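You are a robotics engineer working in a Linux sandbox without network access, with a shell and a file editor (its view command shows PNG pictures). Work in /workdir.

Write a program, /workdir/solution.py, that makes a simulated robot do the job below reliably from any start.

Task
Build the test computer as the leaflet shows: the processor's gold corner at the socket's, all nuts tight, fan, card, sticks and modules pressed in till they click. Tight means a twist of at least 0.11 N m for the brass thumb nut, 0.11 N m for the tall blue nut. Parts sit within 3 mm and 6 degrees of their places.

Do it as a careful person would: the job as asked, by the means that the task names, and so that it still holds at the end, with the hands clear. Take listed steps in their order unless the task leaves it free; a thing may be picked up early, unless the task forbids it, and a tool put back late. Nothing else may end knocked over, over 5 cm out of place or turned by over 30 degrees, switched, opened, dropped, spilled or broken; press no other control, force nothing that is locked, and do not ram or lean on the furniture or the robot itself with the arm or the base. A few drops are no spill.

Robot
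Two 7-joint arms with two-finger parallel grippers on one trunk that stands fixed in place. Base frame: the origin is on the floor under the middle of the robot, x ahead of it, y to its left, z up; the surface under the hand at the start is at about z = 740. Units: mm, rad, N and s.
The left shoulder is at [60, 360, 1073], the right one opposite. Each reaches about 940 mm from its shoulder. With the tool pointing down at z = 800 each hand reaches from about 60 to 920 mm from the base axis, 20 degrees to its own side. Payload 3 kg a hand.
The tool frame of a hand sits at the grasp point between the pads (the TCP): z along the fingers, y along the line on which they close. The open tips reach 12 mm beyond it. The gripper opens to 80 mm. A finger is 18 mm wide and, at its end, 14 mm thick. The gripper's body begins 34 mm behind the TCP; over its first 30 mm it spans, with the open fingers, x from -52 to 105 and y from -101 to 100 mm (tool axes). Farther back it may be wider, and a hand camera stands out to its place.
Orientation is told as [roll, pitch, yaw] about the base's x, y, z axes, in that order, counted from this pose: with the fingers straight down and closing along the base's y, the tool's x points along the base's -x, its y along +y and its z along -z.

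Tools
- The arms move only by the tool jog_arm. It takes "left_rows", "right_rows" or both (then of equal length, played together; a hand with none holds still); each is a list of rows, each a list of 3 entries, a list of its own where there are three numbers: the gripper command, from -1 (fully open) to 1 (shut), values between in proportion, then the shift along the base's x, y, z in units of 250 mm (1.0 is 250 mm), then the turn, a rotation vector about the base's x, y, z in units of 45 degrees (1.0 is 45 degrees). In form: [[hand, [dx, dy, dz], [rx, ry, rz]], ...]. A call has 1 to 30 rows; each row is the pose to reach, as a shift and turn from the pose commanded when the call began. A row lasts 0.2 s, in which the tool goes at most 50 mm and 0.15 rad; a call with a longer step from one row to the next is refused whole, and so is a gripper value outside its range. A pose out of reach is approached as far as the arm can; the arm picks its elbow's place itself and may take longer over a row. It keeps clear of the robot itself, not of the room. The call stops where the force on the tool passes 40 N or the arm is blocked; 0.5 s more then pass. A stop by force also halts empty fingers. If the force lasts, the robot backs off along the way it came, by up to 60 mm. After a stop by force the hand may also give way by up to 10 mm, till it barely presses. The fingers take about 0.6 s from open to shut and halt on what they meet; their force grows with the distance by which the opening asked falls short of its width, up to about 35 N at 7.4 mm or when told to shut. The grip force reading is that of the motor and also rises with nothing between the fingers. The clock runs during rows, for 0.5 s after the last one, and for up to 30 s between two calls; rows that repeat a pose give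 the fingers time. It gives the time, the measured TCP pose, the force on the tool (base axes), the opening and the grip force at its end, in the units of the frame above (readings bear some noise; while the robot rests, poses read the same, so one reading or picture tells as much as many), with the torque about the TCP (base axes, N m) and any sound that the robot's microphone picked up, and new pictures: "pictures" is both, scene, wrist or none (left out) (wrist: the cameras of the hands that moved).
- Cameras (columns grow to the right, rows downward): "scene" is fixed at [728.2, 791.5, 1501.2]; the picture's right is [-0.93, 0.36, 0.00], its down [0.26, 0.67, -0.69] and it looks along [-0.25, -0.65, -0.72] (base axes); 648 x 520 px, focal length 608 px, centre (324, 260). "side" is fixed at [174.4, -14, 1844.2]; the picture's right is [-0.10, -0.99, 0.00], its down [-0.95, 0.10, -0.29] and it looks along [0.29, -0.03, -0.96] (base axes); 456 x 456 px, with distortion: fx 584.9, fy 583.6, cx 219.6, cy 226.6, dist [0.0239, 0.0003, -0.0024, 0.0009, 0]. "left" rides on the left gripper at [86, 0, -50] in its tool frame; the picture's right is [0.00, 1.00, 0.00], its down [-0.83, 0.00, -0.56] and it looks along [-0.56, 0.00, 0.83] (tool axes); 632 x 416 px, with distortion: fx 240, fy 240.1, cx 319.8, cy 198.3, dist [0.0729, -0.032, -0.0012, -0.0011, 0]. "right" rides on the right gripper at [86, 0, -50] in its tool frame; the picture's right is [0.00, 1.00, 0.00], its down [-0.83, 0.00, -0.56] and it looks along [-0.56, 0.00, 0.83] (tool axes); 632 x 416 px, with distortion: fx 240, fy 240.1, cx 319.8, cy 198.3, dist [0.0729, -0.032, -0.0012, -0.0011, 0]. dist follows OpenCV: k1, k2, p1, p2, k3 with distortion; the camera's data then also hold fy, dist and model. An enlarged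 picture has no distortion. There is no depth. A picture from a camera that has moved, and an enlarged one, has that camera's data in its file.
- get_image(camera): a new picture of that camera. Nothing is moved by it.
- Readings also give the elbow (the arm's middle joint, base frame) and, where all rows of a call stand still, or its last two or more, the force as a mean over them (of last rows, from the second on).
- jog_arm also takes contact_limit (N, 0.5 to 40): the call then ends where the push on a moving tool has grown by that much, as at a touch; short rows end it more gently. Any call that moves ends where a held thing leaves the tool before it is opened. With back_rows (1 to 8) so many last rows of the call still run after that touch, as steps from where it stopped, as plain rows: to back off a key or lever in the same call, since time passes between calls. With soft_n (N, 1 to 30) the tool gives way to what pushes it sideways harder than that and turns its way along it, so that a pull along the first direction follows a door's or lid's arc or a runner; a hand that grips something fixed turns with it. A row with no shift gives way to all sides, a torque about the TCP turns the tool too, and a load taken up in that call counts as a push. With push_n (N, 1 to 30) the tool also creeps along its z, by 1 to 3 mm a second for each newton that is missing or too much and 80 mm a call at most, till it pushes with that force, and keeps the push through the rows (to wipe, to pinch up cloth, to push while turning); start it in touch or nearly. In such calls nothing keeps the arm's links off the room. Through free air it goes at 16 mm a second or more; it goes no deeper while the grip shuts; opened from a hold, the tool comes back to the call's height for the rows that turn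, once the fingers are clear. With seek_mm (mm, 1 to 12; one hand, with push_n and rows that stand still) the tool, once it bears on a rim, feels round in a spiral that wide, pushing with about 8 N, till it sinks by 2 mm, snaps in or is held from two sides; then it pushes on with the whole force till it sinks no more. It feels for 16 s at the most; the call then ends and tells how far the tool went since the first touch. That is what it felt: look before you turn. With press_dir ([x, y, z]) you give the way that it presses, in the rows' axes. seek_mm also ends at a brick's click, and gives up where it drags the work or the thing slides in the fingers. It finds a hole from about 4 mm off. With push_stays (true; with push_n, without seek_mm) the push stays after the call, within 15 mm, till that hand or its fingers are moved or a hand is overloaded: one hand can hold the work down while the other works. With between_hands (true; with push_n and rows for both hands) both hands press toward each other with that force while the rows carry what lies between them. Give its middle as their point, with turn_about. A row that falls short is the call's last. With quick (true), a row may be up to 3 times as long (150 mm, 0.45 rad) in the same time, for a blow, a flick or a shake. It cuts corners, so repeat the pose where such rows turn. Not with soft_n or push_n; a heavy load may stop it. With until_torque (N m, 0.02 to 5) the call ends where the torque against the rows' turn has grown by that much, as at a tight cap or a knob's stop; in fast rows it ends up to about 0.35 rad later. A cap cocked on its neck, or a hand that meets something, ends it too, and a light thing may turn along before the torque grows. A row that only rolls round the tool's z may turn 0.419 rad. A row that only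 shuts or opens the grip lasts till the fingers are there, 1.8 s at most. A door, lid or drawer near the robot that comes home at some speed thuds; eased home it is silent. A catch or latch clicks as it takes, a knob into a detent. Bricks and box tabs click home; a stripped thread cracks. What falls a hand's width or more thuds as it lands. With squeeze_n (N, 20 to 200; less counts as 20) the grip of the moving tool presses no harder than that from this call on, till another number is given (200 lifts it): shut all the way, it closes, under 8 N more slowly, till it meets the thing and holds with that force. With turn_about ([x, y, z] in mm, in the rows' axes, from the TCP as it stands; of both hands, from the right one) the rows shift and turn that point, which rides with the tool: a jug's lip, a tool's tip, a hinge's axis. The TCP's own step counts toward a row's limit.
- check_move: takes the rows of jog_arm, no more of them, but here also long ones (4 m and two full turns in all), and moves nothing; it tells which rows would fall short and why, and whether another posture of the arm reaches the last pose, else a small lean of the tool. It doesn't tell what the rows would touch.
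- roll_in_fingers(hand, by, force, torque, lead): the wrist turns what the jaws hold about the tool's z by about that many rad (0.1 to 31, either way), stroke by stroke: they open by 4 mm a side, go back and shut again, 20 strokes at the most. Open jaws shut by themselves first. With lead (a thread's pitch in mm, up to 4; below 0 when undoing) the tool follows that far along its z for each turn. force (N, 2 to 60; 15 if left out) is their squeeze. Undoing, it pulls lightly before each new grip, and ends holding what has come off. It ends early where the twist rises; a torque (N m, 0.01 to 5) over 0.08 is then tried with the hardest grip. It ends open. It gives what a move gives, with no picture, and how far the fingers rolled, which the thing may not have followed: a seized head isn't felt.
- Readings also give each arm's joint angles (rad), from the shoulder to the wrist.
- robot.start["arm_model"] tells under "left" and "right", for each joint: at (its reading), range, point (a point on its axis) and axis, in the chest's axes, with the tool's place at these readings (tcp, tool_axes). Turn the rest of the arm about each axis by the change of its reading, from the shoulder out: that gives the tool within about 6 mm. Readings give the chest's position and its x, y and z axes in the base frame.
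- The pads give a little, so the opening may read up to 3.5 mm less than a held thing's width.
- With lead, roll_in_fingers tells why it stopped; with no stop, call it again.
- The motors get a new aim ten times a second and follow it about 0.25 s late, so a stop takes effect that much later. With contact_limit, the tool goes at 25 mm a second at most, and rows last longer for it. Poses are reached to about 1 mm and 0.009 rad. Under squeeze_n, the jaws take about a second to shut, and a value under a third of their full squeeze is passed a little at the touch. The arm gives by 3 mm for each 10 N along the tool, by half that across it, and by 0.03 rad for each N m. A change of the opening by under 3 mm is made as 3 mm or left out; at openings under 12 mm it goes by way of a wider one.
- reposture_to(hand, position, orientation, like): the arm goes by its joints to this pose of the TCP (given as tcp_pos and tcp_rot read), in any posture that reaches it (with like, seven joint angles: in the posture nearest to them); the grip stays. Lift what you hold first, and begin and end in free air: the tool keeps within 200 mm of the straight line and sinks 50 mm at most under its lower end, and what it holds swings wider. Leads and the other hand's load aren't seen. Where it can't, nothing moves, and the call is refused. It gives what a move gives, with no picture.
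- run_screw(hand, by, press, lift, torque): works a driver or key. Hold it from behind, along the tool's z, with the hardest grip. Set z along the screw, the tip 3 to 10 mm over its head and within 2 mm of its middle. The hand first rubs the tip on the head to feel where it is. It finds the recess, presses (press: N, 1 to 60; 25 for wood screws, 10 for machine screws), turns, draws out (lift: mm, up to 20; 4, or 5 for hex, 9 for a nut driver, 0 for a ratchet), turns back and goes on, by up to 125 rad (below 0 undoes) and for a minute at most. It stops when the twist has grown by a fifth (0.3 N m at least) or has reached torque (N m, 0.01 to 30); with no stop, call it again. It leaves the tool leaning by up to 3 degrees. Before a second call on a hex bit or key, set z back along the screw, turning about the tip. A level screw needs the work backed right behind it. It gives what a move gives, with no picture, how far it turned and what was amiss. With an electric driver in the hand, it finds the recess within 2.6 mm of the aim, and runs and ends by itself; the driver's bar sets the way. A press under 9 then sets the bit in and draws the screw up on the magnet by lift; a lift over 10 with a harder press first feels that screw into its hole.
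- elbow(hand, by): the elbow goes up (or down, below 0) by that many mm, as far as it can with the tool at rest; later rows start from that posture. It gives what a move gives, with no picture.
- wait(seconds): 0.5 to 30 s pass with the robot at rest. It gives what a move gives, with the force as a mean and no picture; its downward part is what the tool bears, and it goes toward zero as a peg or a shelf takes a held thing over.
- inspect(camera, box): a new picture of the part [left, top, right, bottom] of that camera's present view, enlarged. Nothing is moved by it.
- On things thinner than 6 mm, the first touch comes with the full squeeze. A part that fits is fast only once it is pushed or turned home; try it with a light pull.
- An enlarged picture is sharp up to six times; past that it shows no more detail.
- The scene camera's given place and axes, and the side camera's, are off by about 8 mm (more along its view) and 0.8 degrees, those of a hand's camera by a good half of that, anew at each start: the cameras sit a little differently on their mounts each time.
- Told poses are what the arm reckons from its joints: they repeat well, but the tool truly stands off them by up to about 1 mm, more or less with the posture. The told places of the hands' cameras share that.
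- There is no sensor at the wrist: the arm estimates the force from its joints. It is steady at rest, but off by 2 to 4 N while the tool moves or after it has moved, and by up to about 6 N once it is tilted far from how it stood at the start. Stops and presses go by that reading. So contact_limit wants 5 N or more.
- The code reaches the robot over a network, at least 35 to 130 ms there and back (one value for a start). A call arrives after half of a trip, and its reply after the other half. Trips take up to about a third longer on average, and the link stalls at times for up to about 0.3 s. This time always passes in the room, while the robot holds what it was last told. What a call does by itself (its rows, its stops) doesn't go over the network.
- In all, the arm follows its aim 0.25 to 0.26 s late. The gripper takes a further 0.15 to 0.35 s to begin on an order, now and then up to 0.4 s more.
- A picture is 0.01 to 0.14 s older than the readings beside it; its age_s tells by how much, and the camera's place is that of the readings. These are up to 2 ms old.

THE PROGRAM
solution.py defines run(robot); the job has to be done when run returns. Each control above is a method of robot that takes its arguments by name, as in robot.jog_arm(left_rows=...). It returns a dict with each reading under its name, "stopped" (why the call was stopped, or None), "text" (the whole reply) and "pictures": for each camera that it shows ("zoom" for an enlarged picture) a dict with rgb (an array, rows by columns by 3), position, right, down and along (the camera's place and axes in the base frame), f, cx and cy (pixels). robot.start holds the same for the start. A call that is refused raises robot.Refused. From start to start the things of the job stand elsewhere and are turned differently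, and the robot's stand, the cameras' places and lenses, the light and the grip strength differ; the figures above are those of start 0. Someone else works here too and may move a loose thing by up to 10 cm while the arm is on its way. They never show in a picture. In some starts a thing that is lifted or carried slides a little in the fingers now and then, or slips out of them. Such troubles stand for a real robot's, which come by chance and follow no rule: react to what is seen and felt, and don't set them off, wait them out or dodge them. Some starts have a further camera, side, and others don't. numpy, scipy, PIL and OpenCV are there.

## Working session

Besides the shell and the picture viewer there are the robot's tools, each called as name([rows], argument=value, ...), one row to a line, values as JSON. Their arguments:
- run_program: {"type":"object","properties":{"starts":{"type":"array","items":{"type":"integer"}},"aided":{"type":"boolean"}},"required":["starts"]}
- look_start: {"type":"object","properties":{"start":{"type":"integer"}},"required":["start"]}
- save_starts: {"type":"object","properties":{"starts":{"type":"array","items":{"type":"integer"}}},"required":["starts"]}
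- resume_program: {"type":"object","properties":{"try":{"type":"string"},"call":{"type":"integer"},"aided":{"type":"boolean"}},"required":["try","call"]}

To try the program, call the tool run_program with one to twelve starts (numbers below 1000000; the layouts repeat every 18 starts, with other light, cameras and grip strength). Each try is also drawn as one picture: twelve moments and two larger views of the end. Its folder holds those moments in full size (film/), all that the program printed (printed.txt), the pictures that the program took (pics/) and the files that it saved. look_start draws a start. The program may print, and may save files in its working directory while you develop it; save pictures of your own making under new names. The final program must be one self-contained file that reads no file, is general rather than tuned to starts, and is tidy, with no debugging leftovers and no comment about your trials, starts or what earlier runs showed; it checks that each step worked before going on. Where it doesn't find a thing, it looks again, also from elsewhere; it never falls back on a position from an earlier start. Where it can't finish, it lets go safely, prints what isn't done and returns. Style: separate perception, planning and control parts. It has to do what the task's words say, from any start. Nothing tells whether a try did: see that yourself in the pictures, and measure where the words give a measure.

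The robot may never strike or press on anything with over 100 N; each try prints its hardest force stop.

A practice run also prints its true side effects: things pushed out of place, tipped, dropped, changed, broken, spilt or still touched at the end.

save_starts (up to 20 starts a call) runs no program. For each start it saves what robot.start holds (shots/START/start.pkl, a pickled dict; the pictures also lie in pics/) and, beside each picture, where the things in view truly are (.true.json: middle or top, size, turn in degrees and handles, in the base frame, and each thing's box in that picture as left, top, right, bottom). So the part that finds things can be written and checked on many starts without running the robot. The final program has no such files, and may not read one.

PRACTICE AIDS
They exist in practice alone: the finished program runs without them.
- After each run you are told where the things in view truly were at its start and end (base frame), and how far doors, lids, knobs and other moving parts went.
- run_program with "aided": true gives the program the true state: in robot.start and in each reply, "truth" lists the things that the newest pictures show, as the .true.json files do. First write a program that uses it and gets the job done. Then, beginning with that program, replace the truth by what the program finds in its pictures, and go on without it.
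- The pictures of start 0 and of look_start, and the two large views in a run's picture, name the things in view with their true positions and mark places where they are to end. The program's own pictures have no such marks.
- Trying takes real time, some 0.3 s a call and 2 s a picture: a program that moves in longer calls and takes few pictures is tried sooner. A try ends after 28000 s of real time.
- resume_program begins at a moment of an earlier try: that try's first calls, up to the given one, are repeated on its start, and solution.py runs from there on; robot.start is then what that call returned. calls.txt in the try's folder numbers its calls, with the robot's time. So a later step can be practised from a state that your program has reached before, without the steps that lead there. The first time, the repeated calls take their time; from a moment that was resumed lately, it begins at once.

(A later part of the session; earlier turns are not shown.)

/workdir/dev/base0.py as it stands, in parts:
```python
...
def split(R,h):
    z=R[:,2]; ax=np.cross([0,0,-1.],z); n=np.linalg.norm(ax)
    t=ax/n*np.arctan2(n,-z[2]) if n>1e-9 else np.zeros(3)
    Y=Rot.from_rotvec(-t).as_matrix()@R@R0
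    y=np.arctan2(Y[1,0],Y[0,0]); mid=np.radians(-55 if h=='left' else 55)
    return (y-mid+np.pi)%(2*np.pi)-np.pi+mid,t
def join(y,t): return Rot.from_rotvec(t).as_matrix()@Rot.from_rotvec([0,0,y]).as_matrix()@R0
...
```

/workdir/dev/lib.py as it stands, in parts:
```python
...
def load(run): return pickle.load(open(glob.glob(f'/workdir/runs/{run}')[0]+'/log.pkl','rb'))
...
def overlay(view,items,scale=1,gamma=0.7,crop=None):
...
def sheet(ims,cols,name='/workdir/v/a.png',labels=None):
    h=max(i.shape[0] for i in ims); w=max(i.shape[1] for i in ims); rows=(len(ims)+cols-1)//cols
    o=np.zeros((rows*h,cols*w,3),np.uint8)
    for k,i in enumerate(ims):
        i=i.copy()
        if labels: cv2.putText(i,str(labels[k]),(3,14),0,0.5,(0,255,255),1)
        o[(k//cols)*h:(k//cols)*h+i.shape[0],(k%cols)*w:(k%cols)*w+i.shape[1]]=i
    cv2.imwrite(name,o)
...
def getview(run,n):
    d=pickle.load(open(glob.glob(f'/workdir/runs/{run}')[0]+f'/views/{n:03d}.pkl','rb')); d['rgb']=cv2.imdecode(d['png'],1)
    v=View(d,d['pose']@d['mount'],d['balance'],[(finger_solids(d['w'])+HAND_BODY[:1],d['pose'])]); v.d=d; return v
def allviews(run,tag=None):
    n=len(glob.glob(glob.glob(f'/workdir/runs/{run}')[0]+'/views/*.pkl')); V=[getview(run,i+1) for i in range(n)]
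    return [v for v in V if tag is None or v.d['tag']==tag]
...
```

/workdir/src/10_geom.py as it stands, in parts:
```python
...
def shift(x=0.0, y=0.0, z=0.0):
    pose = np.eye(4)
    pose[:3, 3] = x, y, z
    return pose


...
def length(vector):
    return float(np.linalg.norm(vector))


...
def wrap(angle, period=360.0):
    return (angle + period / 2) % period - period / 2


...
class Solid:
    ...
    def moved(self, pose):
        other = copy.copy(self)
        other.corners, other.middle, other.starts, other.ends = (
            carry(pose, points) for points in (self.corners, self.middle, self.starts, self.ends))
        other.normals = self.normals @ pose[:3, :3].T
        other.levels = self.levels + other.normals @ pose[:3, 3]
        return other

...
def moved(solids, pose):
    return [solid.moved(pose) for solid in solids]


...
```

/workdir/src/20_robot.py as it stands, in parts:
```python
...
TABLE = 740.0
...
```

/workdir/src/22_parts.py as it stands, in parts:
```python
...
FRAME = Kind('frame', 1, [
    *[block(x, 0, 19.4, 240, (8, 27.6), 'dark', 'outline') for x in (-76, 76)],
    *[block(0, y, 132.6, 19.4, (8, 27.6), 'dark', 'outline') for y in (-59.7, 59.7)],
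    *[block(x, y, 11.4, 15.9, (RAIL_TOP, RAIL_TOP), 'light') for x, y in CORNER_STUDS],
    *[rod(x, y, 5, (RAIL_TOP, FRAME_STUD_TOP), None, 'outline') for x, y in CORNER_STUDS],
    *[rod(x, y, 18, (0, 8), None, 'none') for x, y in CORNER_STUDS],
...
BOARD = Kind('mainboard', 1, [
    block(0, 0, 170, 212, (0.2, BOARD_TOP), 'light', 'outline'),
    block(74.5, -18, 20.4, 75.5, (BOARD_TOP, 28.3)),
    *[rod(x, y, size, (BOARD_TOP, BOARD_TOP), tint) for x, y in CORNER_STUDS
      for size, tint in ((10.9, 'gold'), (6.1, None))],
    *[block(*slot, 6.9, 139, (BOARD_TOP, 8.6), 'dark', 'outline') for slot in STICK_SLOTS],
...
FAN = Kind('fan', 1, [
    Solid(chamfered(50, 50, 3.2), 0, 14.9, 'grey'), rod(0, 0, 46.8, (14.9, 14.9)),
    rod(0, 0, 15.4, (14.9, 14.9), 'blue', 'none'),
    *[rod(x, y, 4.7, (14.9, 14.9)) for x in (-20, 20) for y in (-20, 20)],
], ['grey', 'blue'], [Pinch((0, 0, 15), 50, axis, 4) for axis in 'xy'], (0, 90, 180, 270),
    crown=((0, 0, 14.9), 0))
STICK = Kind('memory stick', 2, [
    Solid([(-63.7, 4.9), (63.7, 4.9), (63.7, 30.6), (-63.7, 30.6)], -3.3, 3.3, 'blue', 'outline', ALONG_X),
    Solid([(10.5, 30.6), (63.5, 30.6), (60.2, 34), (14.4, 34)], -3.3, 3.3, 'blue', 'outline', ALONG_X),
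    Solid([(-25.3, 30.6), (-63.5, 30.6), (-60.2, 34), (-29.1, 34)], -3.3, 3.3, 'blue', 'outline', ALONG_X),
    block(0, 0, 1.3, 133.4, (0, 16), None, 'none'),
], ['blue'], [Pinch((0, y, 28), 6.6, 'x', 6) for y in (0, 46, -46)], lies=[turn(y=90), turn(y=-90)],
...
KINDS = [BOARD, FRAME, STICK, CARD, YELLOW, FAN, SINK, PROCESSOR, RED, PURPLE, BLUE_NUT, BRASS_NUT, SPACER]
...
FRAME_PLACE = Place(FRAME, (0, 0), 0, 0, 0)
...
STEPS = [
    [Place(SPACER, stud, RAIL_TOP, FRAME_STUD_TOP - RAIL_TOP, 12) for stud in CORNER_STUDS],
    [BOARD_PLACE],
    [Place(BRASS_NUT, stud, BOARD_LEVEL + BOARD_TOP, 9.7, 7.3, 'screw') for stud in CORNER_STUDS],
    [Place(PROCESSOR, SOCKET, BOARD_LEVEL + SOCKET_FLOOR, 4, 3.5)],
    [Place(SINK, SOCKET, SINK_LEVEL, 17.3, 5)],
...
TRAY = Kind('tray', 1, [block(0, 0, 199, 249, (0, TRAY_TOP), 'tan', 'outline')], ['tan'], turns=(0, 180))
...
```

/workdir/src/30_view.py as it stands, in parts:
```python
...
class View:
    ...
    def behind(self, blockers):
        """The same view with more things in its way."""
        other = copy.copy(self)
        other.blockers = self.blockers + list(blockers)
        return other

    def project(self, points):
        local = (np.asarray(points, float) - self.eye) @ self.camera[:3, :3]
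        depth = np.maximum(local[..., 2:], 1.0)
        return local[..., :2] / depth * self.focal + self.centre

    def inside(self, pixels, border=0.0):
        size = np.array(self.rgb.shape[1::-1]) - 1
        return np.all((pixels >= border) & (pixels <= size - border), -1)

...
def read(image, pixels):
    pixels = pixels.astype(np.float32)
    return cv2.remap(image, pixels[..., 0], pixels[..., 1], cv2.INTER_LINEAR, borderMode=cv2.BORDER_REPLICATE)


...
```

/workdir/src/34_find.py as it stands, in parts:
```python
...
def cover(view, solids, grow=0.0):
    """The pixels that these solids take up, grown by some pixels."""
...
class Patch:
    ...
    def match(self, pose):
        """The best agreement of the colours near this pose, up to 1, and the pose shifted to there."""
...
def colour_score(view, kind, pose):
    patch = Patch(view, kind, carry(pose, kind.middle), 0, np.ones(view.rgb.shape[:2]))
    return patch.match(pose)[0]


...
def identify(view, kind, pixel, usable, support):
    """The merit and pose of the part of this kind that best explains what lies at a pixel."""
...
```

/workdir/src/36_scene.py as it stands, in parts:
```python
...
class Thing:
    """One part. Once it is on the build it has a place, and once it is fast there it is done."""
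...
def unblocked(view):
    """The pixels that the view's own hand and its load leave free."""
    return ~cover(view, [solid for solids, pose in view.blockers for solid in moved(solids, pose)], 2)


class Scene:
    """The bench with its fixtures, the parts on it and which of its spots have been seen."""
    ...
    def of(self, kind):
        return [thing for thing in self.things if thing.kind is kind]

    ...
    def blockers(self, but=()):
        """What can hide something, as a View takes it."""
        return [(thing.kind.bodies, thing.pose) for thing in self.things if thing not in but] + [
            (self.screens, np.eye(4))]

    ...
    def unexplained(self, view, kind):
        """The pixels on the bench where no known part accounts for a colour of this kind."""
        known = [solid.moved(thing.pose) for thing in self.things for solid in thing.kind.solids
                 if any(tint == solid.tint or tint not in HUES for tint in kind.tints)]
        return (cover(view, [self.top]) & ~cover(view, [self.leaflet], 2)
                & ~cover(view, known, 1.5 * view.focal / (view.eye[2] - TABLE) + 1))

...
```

run_program(starts=[54,55,56,57,58,59], aided=true)

```text
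start 54: the program ran to its end; ended at 64 s after 64 calls; force stops 0; side effects: none; picture: runs/018_start54/film.png
truly, at the start (base frame, mm): small mainboard middle [594.0, 414.0, 769.0], turned 40.0 degrees; orange board spacer middle [519.0, 255.0, 747.0], turned 14.0 degrees; orange board spacer middle [687.0, 189.0, 747.0], turned -91.0 degrees; orange board spacer middle [483.0, 198.0, 747.0], turned 45.0 degrees; small processor middle [573.0, -160.0, 757.0], turned -90.0 degrees; heat sink middle [474.0, -277.0, 755.0], turned -102.0 degrees; brass thumb nut middle [549.0, 182.0, 747.0], turned 173.0 degrees; brass thumb nut middle [439.0, 43.0, 747.0], turned -76.0 degrees; brass thumb nut middle [458.0, 104.0, 747.0], turned 125.0 degrees; brass thumb nut middle [499.0, 10.0, 747.0], turned 23.0 degrees; tall blue nut middle [430.0, -81.0, 749.0], turned -16.0 degrees; tall blue nut middle [448.0, -34.0, 749.0], turned -148.0 degrees; white sink fan middle [564.0, -283.0, 752.0], turned 117.0 degrees; blue memory stick middle [717.0, -285.0, 762.0], turned -90.0 degrees; blue memory stick middle [675.0, -285.0, 762.0], turned -90.0 degrees; green network card middle [675.0, -152.0, 776.0], turned -90.0 degrees
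truly, at the end (base frame, mm): small mainboard middle [594.0, 414.0, 769.0], turned 40.0 degrees; orange board spacer middle [519.0, 255.0, 747.0], turned 14.0 degrees; orange board spacer middle [687.0, 189.0, 747.0], turned -91.0 degrees; orange board spacer middle [483.0, 198.0, 747.0], turned 45.0 degrees; small processor middle [573.0, -160.0, 757.0], turned -90.0 degrees; heat sink middle [474.0, -277.0, 755.0], turned -102.0 degrees; brass thumb nut middle [549.0, 182.0, 747.0], turned 173.0 degrees; brass thumb nut middle [439.0, 43.0, 747.0], turned -76.0 degrees; brass thumb nut middle [458.0, 104.0, 747.0], turned 125.0 degrees; brass thumb nut middle [499.0, 10.0, 747.0], turned 23.0 degrees; tall blue nut middle [430.0, -81.0, 749.0], turned -16.0 degrees; tall blue nut middle [448.0, -34.0, 749.0], turned -148.0 degrees; white sink fan middle [564.0, -283.0, 752.0], turned 117.0 degrees; blue memory stick middle [717.0, -285.0, 762.0], turned -90.0 degrees; blue memory stick middle [675.0, -285.0, 762.0], turned -90.0 degrees; green network card middle [675.0, -152.0, 776.0], turned -90.0 degrees
The computer is built.

start 55: the program ran to its end; ended at 65 s after 63 calls; force stops 0; side effects: none; picture: runs/018_start55/film.png
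truly, at the start (base frame, mm): small mainboard middle [542.0, 294.0, 772.0], turned 114.0 degrees; orange board spacer middle [570.0, 160.0, 747.0], turned 84.0 degrees; orange board spacer middle [439.0, 121.0, 747.0], turned 81.0 degrees; small processor middle [573.0, -210.0, 757.0], turned -90.0 degrees; heat sink middle [548.0, -500.0, 755.0], turned 69.0 degrees; brass thumb nut middle [447.0, 271.0, 747.0], turned 149.0 degrees; brass thumb nut middle [469.0, 164.0, 747.0], turned -169.0 degrees; brass thumb nut middle [464.0, 20.0, 747.0], turned 5.0 degrees; brass thumb nut middle [506.0, 41.0, 747.0], turned -32.0 degrees; tall blue nut middle [466.0, -64.0, 755.0], turned -110.0 degrees; tall blue nut middle [462.0, -150.0, 749.0], turned 85.0 degrees; white sink fan middle [572.0, -297.0, 752.0], turned -81.0 degrees; blue memory stick middle [717.0, -335.0, 762.0], turned -90.0 degrees; blue memory stick middle [675.0, -335.0, 762.0], turned -90.0 degrees; green network card middle [675.0, -202.0, 776.0], turned -90.0 degrees; yellow power module middle [623.0, -370.0, 764.0], turned -90.0 degrees
truly, at the end (base frame, mm): small mainboard middle [542.0, 294.0, 772.0], turned 114.0 degrees; orange board spacer middle [570.0, 160.0, 747.0], turned 84.0 degrees; orange board spacer middle [439.0, 121.0, 747.0], turned 81.0 degrees; small processor middle [573.0, -210.0, 757.0], turned -90.0 degrees; heat sink middle [548.0, -500.0, 755.0], turned 69.0 degrees; brass thumb nut middle [447.0, 271.0, 747.0], turned 149.0 degrees; brass thumb nut middle [469.0, 164.0, 747.0], turned -169.0 degrees; brass thumb nut middle [464.0, 20.0, 747.0], turned 5.0 degrees; brass thumb nut middle [506.0, 41.0, 747.0], turned -32.0 degrees; tall blue nut middle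 [466.0, -64.0, 755.0], turned -110.0 degrees; tall blue nut middle [462.0, -150.0, 749.0], turned 85.0 degrees; white sink fan middle [572.0, -297.0, 752.0], turned -81.0 degrees; blue memory stick middle [717.0, -335.0, 762.0], turned -90.0 degrees; blue memory stick middle [675.0, -335.0, 762.0], turned -90.0 degrees; green network card middle [675.0, -202.0, 776.0], turned -90.0 degrees; yellow power module middle [623.0, -370.0, 764.0], turned -90.0 degrees
The computer is built.

start 56: the program ran to its end; ended at 75 s after 73 calls; force stops 0; side effects: none; picture: runs/018_start56/film.png
truly, at the start (base frame, mm): small mainboard middle [699.0, 326.0, 770.0], turned -81.0 degrees; orange board spacer middle [495.0, 168.0, 747.0], turned -155.0 degrees; orange board spacer middle [468.0, 384.0, 747.0], turned 166.0 degrees; orange board spacer middle [430.0, 31.0, 747.0], turned 138.0 degrees; orange board spacer middle [515.0, 222.0, 747.0], turned -162.0 degrees; small processor middle [574.0, -211.0, 757.0], turned -85.0 degrees; heat sink middle [464.0, -296.0, 755.0], turned 179.0 degrees; brass thumb nut middle [559.0, 161.0, 747.0], turned -106.0 degrees; brass thumb nut middle [485.0, 51.0, 747.0], turned -118.0 degrees; brass thumb nut middle [428.0, -22.0, 747.0], turned -108.0 degrees; brass thumb nut middle [484.0, 102.0, 747.0], turned -95.0 degrees; tall blue nut middle [499.0, -122.0, 749.0], turned -102.0 degrees; tall blue nut middle [482.0, -179.0, 749.0], turned 131.0 degrees; white sink fan middle [571.0, -314.0, 752.0], turned -86.0 degrees; blue memory stick middle [717.0, -335.0, 762.0], turned -90.0 degrees; blue memory stick middle [675.0, -335.0, 762.0], turned -90.0 degrees
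truly, at the end (base frame, mm): small mainboard middle [699.0, 326.0, 770.0], turned -81.0 degrees; orange board spacer middle [495.0, 168.0, 747.0], turned -155.0 degrees; orange board spacer middle [468.0, 384.0, 747.0], turned 166.0 degrees; orange board spacer middle [430.0, 31.0, 747.0], turned 138.0 degrees; orange board spacer middle [515.0, 222.0, 747.0], turned -162.0 degrees; small processor middle [574.0, -211.0, 757.0], turned -85.0 degrees; heat sink middle [464.0, -296.0, 755.0], turned 179.0 degrees; brass thumb nut middle [559.0, 161.0, 747.0], turned -106.0 degrees; brass thumb nut middle [485.0, 51.0, 747.0], turned -118.0 degrees; brass thumb nut middle [428.0, -22.0, 747.0], turned -108.0 degrees; brass thumb nut middle [484.0, 102.0, 747.0], turned -95.0 degrees; tall blue nut middle [499.0, -122.0, 749.0], turned -102.0 degrees; tall blue nut middle [482.0, -179.0, 749.0], turned 131.0 degrees; white sink fan middle [571.0, -314.0, 752.0], turned -86.0 degrees; blue memory stick middle [717.0, -335.0, 762.0], turned -90.0 degrees; blue memory stick middle [675.0, -335.0, 762.0], turned -90.0 degrees
The computer is built.

start 57: the program ran to its end; ended at 56 s after 62 calls; force stops 0; side effects: none; picture: runs/018_start57/film.png
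truly, at the start (base frame, mm): small mainboard middle [484.0, 242.0, 771.0], turned -10.0 degrees; orange board spacer middle [677.0, 195.0, 747.0], turned 171.0 degrees; orange board spacer middle [553.0, 365.0, 747.0], turned -87.0 degrees; orange board spacer middle [407.0, 341.0, 747.0], turned -119.0 degrees; small processor middle [523.0, -210.0, 757.0], turned -90.0 degrees; heat sink middle [417.0, -283.0, 755.0], turned -41.0 degrees; brass thumb nut middle [443.0, 108.0, 747.0], turned -78.0 degrees; brass thumb nut middle [457.0, 69.0, 747.0], turned -96.0 degrees; brass thumb nut middle [409.0, 60.0, 747.0], turned -56.0 degrees; brass thumb nut middle [455.0, -9.0, 747.0], turned 113.0 degrees; tall blue nut middle [448.0, -56.0, 755.0], turned -68.0 degrees; tall blue nut middle [422.0, -146.0, 749.0], turned 171.0 degrees; white sink fan middle [520.0, -300.0, 752.0], turned -90.0 degrees; blue memory stick middle [667.0, -335.0, 762.0], turned -90.0 degrees; blue memory stick middle [625.0, -335.0, 762.0], turned -90.0 degrees; green network card middle [625.0, -202.0, 776.0], turned -90.0 degrees
truly, at the end (base frame, mm): small mainboard middle [484.0, 242.0, 771.0], turned -10.0 degrees; orange board spacer middle [677.0, 195.0, 747.0], turned 171.0 degrees; orange board spacer middle [553.0, 365.0, 747.0], turned -87.0 degrees; orange board spacer middle [407.0, 341.0, 747.0], turned -119.0 degrees; small processor middle [523.0, -210.0, 757.0], turned -90.0 degrees; heat sink middle [417.0, -283.0, 755.0], turned -41.0 degrees; brass thumb nut middle [443.0, 108.0, 747.0], turned -78.0 degrees; brass thumb nut middle [457.0, 69.0, 747.0], turned -96.0 degrees; brass thumb nut middle [409.0, 60.0, 747.0], turned -56.0 degrees; brass thumb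 nut middle [455.0, -9.0, 747.0], turned 113.0 degrees; tall blue nut middle [448.0, -56.0, 755.0], turned -68.0 degrees; tall blue nut middle [422.0, -146.0, 749.0], turned 171.0 degrees; white sink fan middle [520.0, -300.0, 752.0], turned -90.0 degrees; blue memory stick middle [667.0, -335.0, 762.0], turned -90.0 degrees; blue memory stick middle [625.0, -335.0, 762.0], turned -90.0 degrees; green network card middle [625.0, -202.0, 776.0], turned -90.0 degrees
The computer is built.

start 58: the program ran to its end; ended at 64 s after 65 calls; force stops 0; side effects: none; picture: runs/018_start58/film.png
truly, at the start (base frame, mm): small mainboard middle [658.0, 381.0, 772.0], turned 160.0 degrees; orange board spacer middle [674.0, 184.0, 747.0], turned 101.0 degrees; orange board spacer middle [560.0, 169.0, 747.0], turned 20.0 degrees; orange board spacer middle [482.0, 265.0, 747.0], turned -75.0 degrees; orange board spacer middle [807.0, 385.0, 747.0], turned -117.0 degrees; small processor middle [623.0, -160.0, 757.0], turned -90.0 degrees; heat sink middle [513.0, -330.0, 755.0], turned 109.0 degrees; brass thumb nut middle [601.0, 200.0, 747.0], turned -174.0 degrees; brass thumb nut middle [511.0, 39.0, 747.0], turned -104.0 degrees; brass thumb nut middle [499.0, 175.0, 747.0], turned -56.0 degrees; brass thumb nut middle [560.0, 98.0, 747.0], turned -101.0 degrees; tall blue nut middle [466.0, 41.0, 749.0], turned 121.0 degrees; tall blue nut middle [524.0, -103.0, 749.0], turned -9.0 degrees; white sink fan middle [622.0, -226.0, 752.0], turned -98.0 degrees; blue memory stick middle [767.0, -285.0, 762.0], turned -90.0 degrees; blue memory stick middle [725.0, -285.0, 762.0], turned -90.0 degrees
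truly, at the end (base frame, mm): small mainboard middle [658.0, 381.0, 772.0], turned 160.0 degrees; orange board spacer middle [674.0, 184.0, 747.0], turned 101.0 degrees; orange board spacer middle [560.0, 169.0, 747.0], turned 20.0 degrees; orange board spacer middle [482.0, 265.0, 747.0], turned -75.0 degrees; orange board spacer middle [807.0, 385.0, 747.0], turned -117.0 degrees; small processor middle [623.0, -160.0, 757.0], turned -90.0 degrees; heat sink middle [513.0, -330.0, 755.0], turned 109.0 degrees; brass thumb nut middle [601.0, 200.0, 747.0], turned -174.0 degrees; brass thumb nut middle [511.0, 39.0, 747.0], turned -104.0 degrees; brass thumb nut middle [499.0, 175.0, 747.0], turned -56.0 degrees; brass thumb nut middle [560.0, 98.0, 747.0], turned -101.0 degrees; tall blue nut middle [466.0, 41.0, 749.0], turned 121.0 degrees; tall blue nut middle [524.0, -103.0, 749.0], turned -9.0 degrees; white sink fan middle [622.0, -226.0, 752.0], turned -98.0 degrees; blue memory stick middle [767.0, -285.0, 762.0], turned -90.0 degrees; blue memory stick middle [725.0, -285.0, 762.0], turned -90.0 degrees
The computer is built.

start 59: the program ran to its end; ended at 65 s after 66 calls; force stops 0; side effects: none; picture: runs/018_start59/film.png
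truly, at the start (base frame, mm): small mainboard middle [582.0, 303.0, 768.0], turned -161.0 degrees; orange board spacer middle [637.0, 204.0, 747.0], turned -93.0 degrees; orange board spacer middle [557.0, 412.0, 747.0], turned -145.0 degrees; orange board spacer middle [524.0, 385.0, 747.0], turned 165.0 degrees; orange board spacer middle [610.0, 451.0, 747.0], turned -9.0 degrees; small processor middle [623.0, -160.0, 757.0], turned -90.0 degrees; heat sink middle [510.0, -237.0, 755.0], turned 11.0 degrees; brass thumb nut middle [471.0, 164.0, 747.0], turned 177.0 degrees; brass thumb nut middle [466.0, 128.0, 747.0], turned -54.0 degrees; brass thumb nut middle [519.0, 82.0, 747.0], turned 77.0 degrees; brass thumb nut middle [535.0, 15.0, 747.0], turned -90.0 degrees; tall blue nut middle [502.0, -46.0, 749.0], turned 39.0 degrees; tall blue nut middle [510.0, -99.0, 749.0], turned 34.0 degrees; white sink fan middle [620.0, -250.0, 752.0], turned -90.0 degrees; blue memory stick middle [767.0, -285.0, 762.0], turned -90.0 degrees; blue memory stick middle [725.0, -285.0, 762.0], turned -90.0 degrees
truly, at the end (base frame, mm): small mainboard middle [582.0, 303.0, 768.0], turned -161.0 degrees; orange board spacer middle [637.0, 204.0, 747.0], turned -93.0 degrees; orange board spacer middle [557.0, 412.0, 747.0], turned -145.0 degrees; orange board spacer middle [524.0, 385.0, 747.0], turned 165.0 degrees; orange board spacer middle [610.0, 451.0, 747.0], turned -9.0 degrees; small processor middle [623.0, -160.0, 757.0], turned -90.0 degrees; heat sink middle [510.0, -237.0, 755.0], turned 11.0 degrees; brass thumb nut middle [471.0, 164.0, 747.0], turned 177.0 degrees; brass thumb nut middle [466.0, 128.0, 747.0], turned -54.0 degrees; brass thumb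 nut middle [519.0, 82.0, 747.0], turned 77.0 degrees; brass thumb nut middle [535.0, 15.0, 747.0], turned -90.0 degrees; tall blue nut middle [502.0, -46.0, 749.0], turned 39.0 degrees; tall blue nut middle [510.0, -99.0, 749.0], turned 34.0 degrees; white sink fan middle [620.0, -250.0, 752.0], turned -90.0 degrees; blue memory stick middle [767.0, -285.0, 762.0], turned -90.0 degrees; blue memory stick middle [725.0, -285.0, 762.0], turned -90.0 degrees
The computer is built.
```

```bash
cd /workdir; cat > dev/ids.py <<'E'
import glob,sys,re,pickle
for d in sorted(sum((glob.glob(f'/workdir/runs/{a}') for a in sys.argv[1:]),[])):
    L=open(d+'/log.txt').read().split('\n'); ok={};bad=[]
    for l in L:
        m=re.match(r'\[\d+\] id (v\d+) (.*?) ([\d.-]+) \[(.*)\] yaw (\S+) tilt (\d+)',l)
        if m:
            if float(m[3])>0.5: ok.setdefault(m[2][:4],[]).append(m[3][1:]+(f't{m[6]}' if m[6]!='0' else ''))
            elif float(m[3])>0.33: bad.append(f'{m[2][:4]}{m[3][1:]}{m[1]}')
    print(d[-7:],' '.join(f"{k}{''.join(v)}" for k,v in ok.items()),'| REJ',*bad,'| n',sum(' id ' in l for l in L),[l.split()[3] for l in L if 'calib' in l],*[l for l in L if 'END' in l or 'TROUBLE' in l])
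E
python3 dev/ids.py '018*'; sed -i "s/d\['rgb'\]=cv2.imdecode/d['rgb']=cv2.imdecode/" dev/lib.py; grep -E "frame|tray" runs/018_start5[456]/log.txt | cut -c1-120
```

```text
start54 tray.74 fram.57 yell.51t90 fan.85 heat.77 red .59 purp.56 blue.8t82.79t82 bras.58.66.66.67 spac.81.87 main.75t5 netw.62 proc.76 | REJ memo.39v11 memo.4v14 fan.39v16 fan.39v17 bras.38v25 bras.45v30 spac.5v32 spac.35v34 | n 32 ['0.92', '0.85'] [64] END sim 64 real 96 cpu 26
start55 tray.79 fram.56 yell.53 fan.85 heat.77 red .63 purp.61 blue.85.82t82 bras.54.65.58.69.69 spac.8.83 main.72t7 netw.59 proc.7 | REJ memo.37v11 memo.37v12 fan.4v15 blue.34v21 bras.47v25 bras.45v42 | n 31 ['0.85', '0.91'] [63] END sim 65 real 92 cpu 24
start56 tray.8 yell.6t90 fan.88 red .59 blue.79t82.82t82 fram.6 proc.73 purp.65 bras.62.68.65.61 spac.87.85.73.82 main.67t10 netw.64 | REJ memo.39v10 memo.39v11 fan.42v16 fan.37v17 purp.35v23 bras.44v28 bras.34v38 bras.49v51 bras.45v52 | n 41 ['0.83', '0.88'] [73] END sim 75 real 111 cpu 33
start57 tray.78 fram.52 yell.52t90 fan.89 heat.8 red .61 blue.83t82.86 bras.69.65.63.66 main.78t1 proc.77 purp.67 spac.91.86 netw.61 | REJ memo.46v11 memo.45v12 fan.39v15 purp.43v22 blue.34v23 | n 30 ['0.86', '0.87'] [62] END sim 56 real 86 cpu 22
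start58 tray.74 fram.54 yell.63 fan.82 heat.75 red .61 purp.61 blue.81t82.81t82 bras.52.64.71.68.62.57 proc.75 spac.86.92.78.81 main.8 netw.62 | REJ memo.43v11 memo.42v12 fan.39v14 fan.38v15 bras.45v25 bras.34v31 | n 33 ['0.9', '0.86'] [65] END sim 64 real 93 cpu 25
start59 tray.73 fram.54 yell.61t90 fan.88 red .64 purp.53 blue.82t82.81t82 main.68t5 bras.63.62.68.68 spac.83.87.75.8 netw.59 proc.73 | REJ memo.36v11 memo.36v12 fan.38v17 bras.34v26 bras.46v27 netw.45v32 | n 34 ['0.87', '0.86'] [66] END sim 65 real 100 cpu 28
runs/018_start54/log.txt:[19] id v8 tray 0.74 [ 634.5 -243.9 740. ] yaw 0 tilt 0
runs/018_start54/log.txt:[19] tray [ 634.55 -243.86 740. 0. 0. -0.17]
runs/018_start54/log.txt:[23] id v10 frame 0.57 [623.9 25.1 740. ] yaw 0 tilt 0
runs/018_start55/log.txt:[19] id v8 tray 0.79 [ 635.5 -293.3 740. ] yaw 0 tilt 0
runs/018_start55/log.txt:[19] tray [ 635.55 -293.28 740. 0. 0. -0.09]
runs/018_start55/log.txt:[23] id v10 frame 0.56 [623.8 -23.6 740. ] yaw 0 tilt 0
runs/018_start56/log.txt:[19] id v8 tray 0.8 [ 635.9 -295. 740. ] yaw 0 tilt 0
runs/018_start56/log.txt:[19] tray [ 635.87 -294.97 740. 0. 0. 0.08]
runs/018_start56/log.txt:[45] id v31 frame 0.6 [624.7 -19.7 740. ] yaw 0 tilt 0
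```

```bash
cd /workdir; cat >> dev/lib.py <<'E'
import re
def kind_of(n): return next(k for k in KINDS+[TRAY] if k.name.startswith(n))
_PL=[FRAME_PLACE]+[p for ps in STEPS for p in ps]
def restore(d):
    sc=Scene(d['tray']); sc.seen=np.unpackbits(d['seen'])[:len(sc.seen)]>0
    for n,pose,pl,done in d['things']:
        t=Thing(kind_of(n),pose); t.place=None if pl is None else _PL[pl]; t.done=done; sc.things.append(t)
    return sc
def ids(run):
    out=[]
    for l in open(glob.glob(f'/workdir/runs/{run}')[0]+'/log.txt'):
        m=re.match(r'\[\d+\] id v(\d+) (.*?) ([\d.-]+) \[(.*)\] yaw (\S+) tilt (\d+)',l)
        if m: out.append((int(m[1]),kind_of(m[2]),float(m[3]),np.array(m[4].split(),float)))
    return out
def reid(run,n):
    _,kind,m0,pos=next(e for e in ids(run) if e[0]==n); v=getview(run,n)
    if not v.d['state']: return v,kind,*identify(v,kind,v.project(pos),unblocked(v),lambda *a:TABLE)
    sc=restore(v.d['state']); vb=v.behind(sc.blockers())
    px=(np.array(v.rgb.shape[1::-1])-1)/2 if kind.radius<100 and v.inside(v.project(pos),60) and length(v.project(pos)-[316,208])<90 else v.project(pos+(0,0,8))
    m,pose=identify(vb,kind,px,sc.unexplained(vb,kind)&unblocked(v),sc.support); return vb,kind,m,pose
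def idsheet(items,cols=3,scale=0.66):
    ims=[];lab=[]
    for run,n in items:
        v,k,m,pose=reid(run,n); ims.append(cv2.resize(overlay(v,[(k.solids,pose)]),None,fx=scale,fy=scale,interpolation=cv2.INTER_AREA) if scale<1 else overlay(v,[(k.solids,pose)],scale)); lab.append(f'{run[-2:]} v{n} {k.name[:6]} {m:.2f} c{colour_score(v,k,pose):.2f}')
    sheet(ims,cols,labels=lab)
E
cat > /tmp/a.py <<'E'
exec(open('/workdir/dev/lib.py').read())
idsheet([('018*54',10),('018*54',11),('018*59',11),('018*54',13),('018*55',25),('018*54',30)],2,1)
E
OMP_NUM_THREADS=1 python3 /tmp/a.py; grep " id " runs/018_start58/log.txt | grep brass | cut -c1-90; grep " id " runs/018_start56/log.txt | grep -E "heat|fan" | cut -c1-90
```

```text
[38] id v25 brass nut 0.45 [508.1 53.7 740. ] yaw 0 tilt 0
[39] id v26 brass nut 0.52 [558.3 114.9 740. ] yaw 0 tilt 0
[45] id v31 brass nut 0.34 [657.5 397.5 749.3] yaw -200 tilt 90
[46] id v32 brass nut 0.64 [497.9 176.3 740. ] yaw 0 tilt 0
[47] id v33 brass nut 0.71 [510.5 40.2 740. ] yaw 0 tilt 0
[48] id v34 brass nut 0.68 [559. 98.9 740. ] yaw 0 tilt 0
[49] id v35 brass nut 0.62 [600.4 200.3 740. ] yaw 0 tilt 0
[61] id v44 brass nut 0.57 [558.6 97.7 740. ] yaw 0 tilt 0
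[28] id v15 fan 0.22 [ 427.3 -287.4 740. ] yaw -36 tilt 0
[29] id v16 fan 0.42 [584.9 69.2 740. ] yaw 0 tilt 0
[30] id v17 fan 0.37 [ 968.1 -412.8 740. ] yaw 0 tilt 0
[31] id v18 fan 0.3 [ 587.6 -312. 745. ] yaw 4 tilt 0
[32] id v19 fan 0.88 [ 570.5 -313.1 745. ] yaw 4 tilt 0
[33] id v20 heat sink 0.17 [ 423.5 -293.1 740. ] yaw -94 tilt 0
[34] id v21 heat sink 0.2 [547.7 3.4 740. ] yaw 0 tilt 0
[48] id v34 heat sink 0.25 [ 391.9 -168. 740. ] yaw 0 tilt 0
[49] id v35 heat sink 0.23 [762.3 333.3 740. ] yaw 62 tilt 0
```

View /workdir/v/a.png

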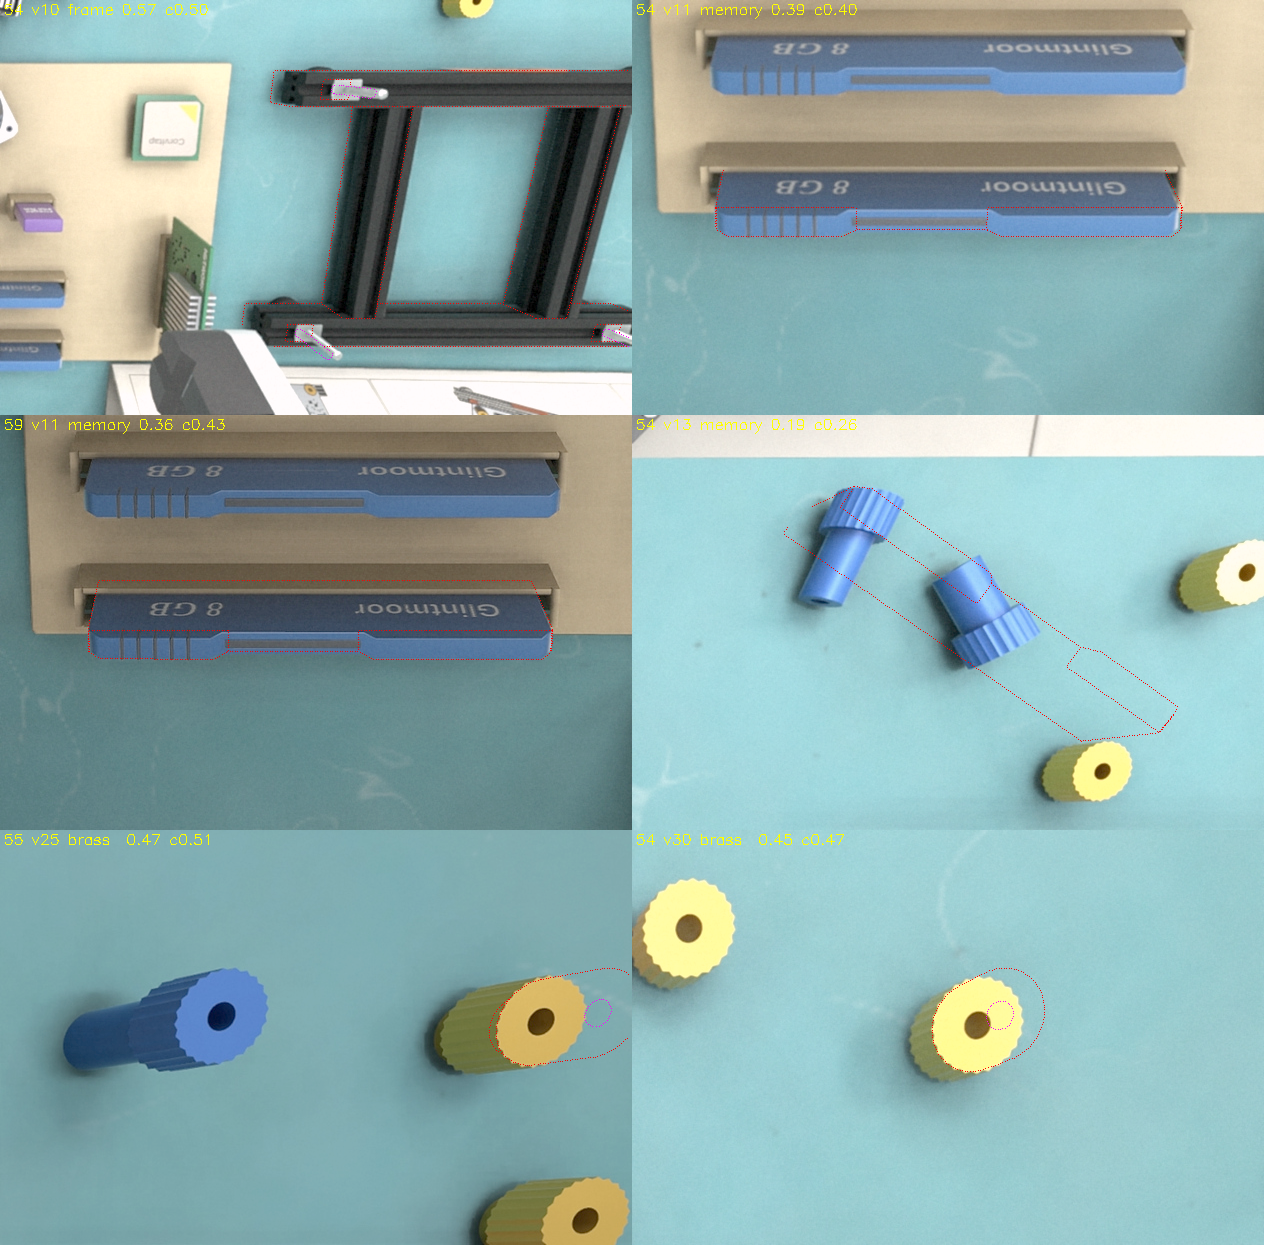

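```bash
cd /workdir; cat > /tmp/a.py <<'E'
exec(open('/workdir/dev/lib.py').read())
acc={}
for s in range(54,60):
    run=f'018*{s}'; sc=restore(pickle.load(open(glob.glob(f'/workdir/runs/{run}')[0]+'/end.pkl','rb')))
    tr=sc.tray
    for x in(40.3,82.3): sc.things.append(Thing(STICK,tr@shift(x,-40.8,5)))
    sc.of(FRAME)[0].pose=tr@shift(-10,275.5,0)
    for v in allviews(run)[8:]:
        if v.focal<400: continue
        hsv=cv2.cvtColor(cv2.GaussianBlur(v.rgb,(0,0),.7),cv2.COLOR_RGB2HSV); sca=v.focal/350; free=unblocked(v)
        def add(k,m):
            if m.sum()>50: acc.setdefault(k,[]).append(hsv[m][::max(1,m.sum()//400)])
        er=lambda m,r:cv2.erode(m.astype('u1'),np.ones((2*int(r*sca)+1,)*2))>0
        for t in sc.things:
            if t.kind in(BOARD,FAN): continue
            for tint in t.kind.tints:
                m=er(cover(v,[q.moved(t.pose) for q in t.kind.bodies if q.tint==tint]),1.5)&free&~cover(v,sc.screens)
                if tint=='green': m&=~cover(v,[q.moved(t.pose) for q in t.kind.bodies if q.tint!=tint],sca)
                add(t.kind.name+' '+tint,m)
        allm=cover(v,[q.moved(t.pose) for t in sc.things for q in t.kind.bodies],3*sca)
        add('tray',er(cover(v,[sc.supports[0]]),3)&~allm&free)
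        F=sc.of(FRAME)[0]
        add('shadow',cover(v,moved(FRAME.bodies,F.pose),10*sca)&~allm&free&~cover(v,sc.fixtures,3))
for k,a in acc.items():
    a=np.vstack(a); h=a[:,0] if 'red' not in k and 'spacer' not in k else wrap(a[:,0]); q=(3,15,50,85,97)
    print(f'{k:22}',np.percentile(h,q).round(),np.percentile(a[:,1],q).round(2),np.percentile(a[:,2],q).round())
E
OMP_NUM_THREADS=1 python3 /tmp/a.py
```

```text
frame dark             [ 48. 132. 163. 183. 210.] [0.02 0.03 0.07 0.22 0.42] [  6.  14.  27.  67. 157.]
heat sink grey         [ 42. 191. 251. 344. 358.] [0.01 0.01 0.02 0.05 0.19] [ 31.  52. 132. 219. 260.]
purple module purple   [264. 266. 268. 277. 310.] [0.14 0.33 0.42 0.46 0.48] [ 75.  86. 132. 155. 200.]
network card green     [ 66.  90. 117. 146. 150.] [0.16 0.32 0.38 0.56 0.67] [ 26.  50.  64.  78. 128.]
processor green        [ 87. 132. 142. 146. 147.] [0.2  0.26 0.35 0.48 0.56] [ 63.  77. 110. 128. 156.]
processor grey         [23. 26. 30. 35. 69.] [0.09 0.11 0.13 0.15 0.55] [ 82. 122. 171. 202. 259.]
brass nut gold         [37. 40. 42. 67. 75.] [0.37 0.53 0.64 0.68 0.88] [ 50.  75. 206. 255. 263.]
memory stick blue      [196. 213. 215. 216. 219.] [0.11 0.36 0.52 0.59 0.61] [ 60.  70. 112. 142. 183.]
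tray                   [34. 35. 37. 38. 39.] [0.29 0.3  0.32 0.34 0.4 ] [ 74. 103. 143. 183. 222.]
shadow                 [180. 182. 184. 186. 187.] [0.31 0.33 0.36 0.38 0.4 ] [ 57.  88. 111. 131. 162.]
blue nut blue          [210. 214. 219. 220. 221.] [0.51 0.62 0.7  0.78 0.85] [ 52.  81. 144. 196. 251.]
yellow module gold     [ 33.  42.  44.  45. 215.] [0.02 0.3  0.76 0.78 0.82] [ 62.  96. 153. 186. 212.]
red module red         [1. 2. 2. 3. 3.] [0.62 0.64 0.66 0.67 0.68] [123. 131. 142. 225. 231.]
spacer orange          [18. 20. 22. 24. 32.] [0.5  0.61 0.69 0.75 0.93] [ 56.  75. 126. 221. 259.]
```

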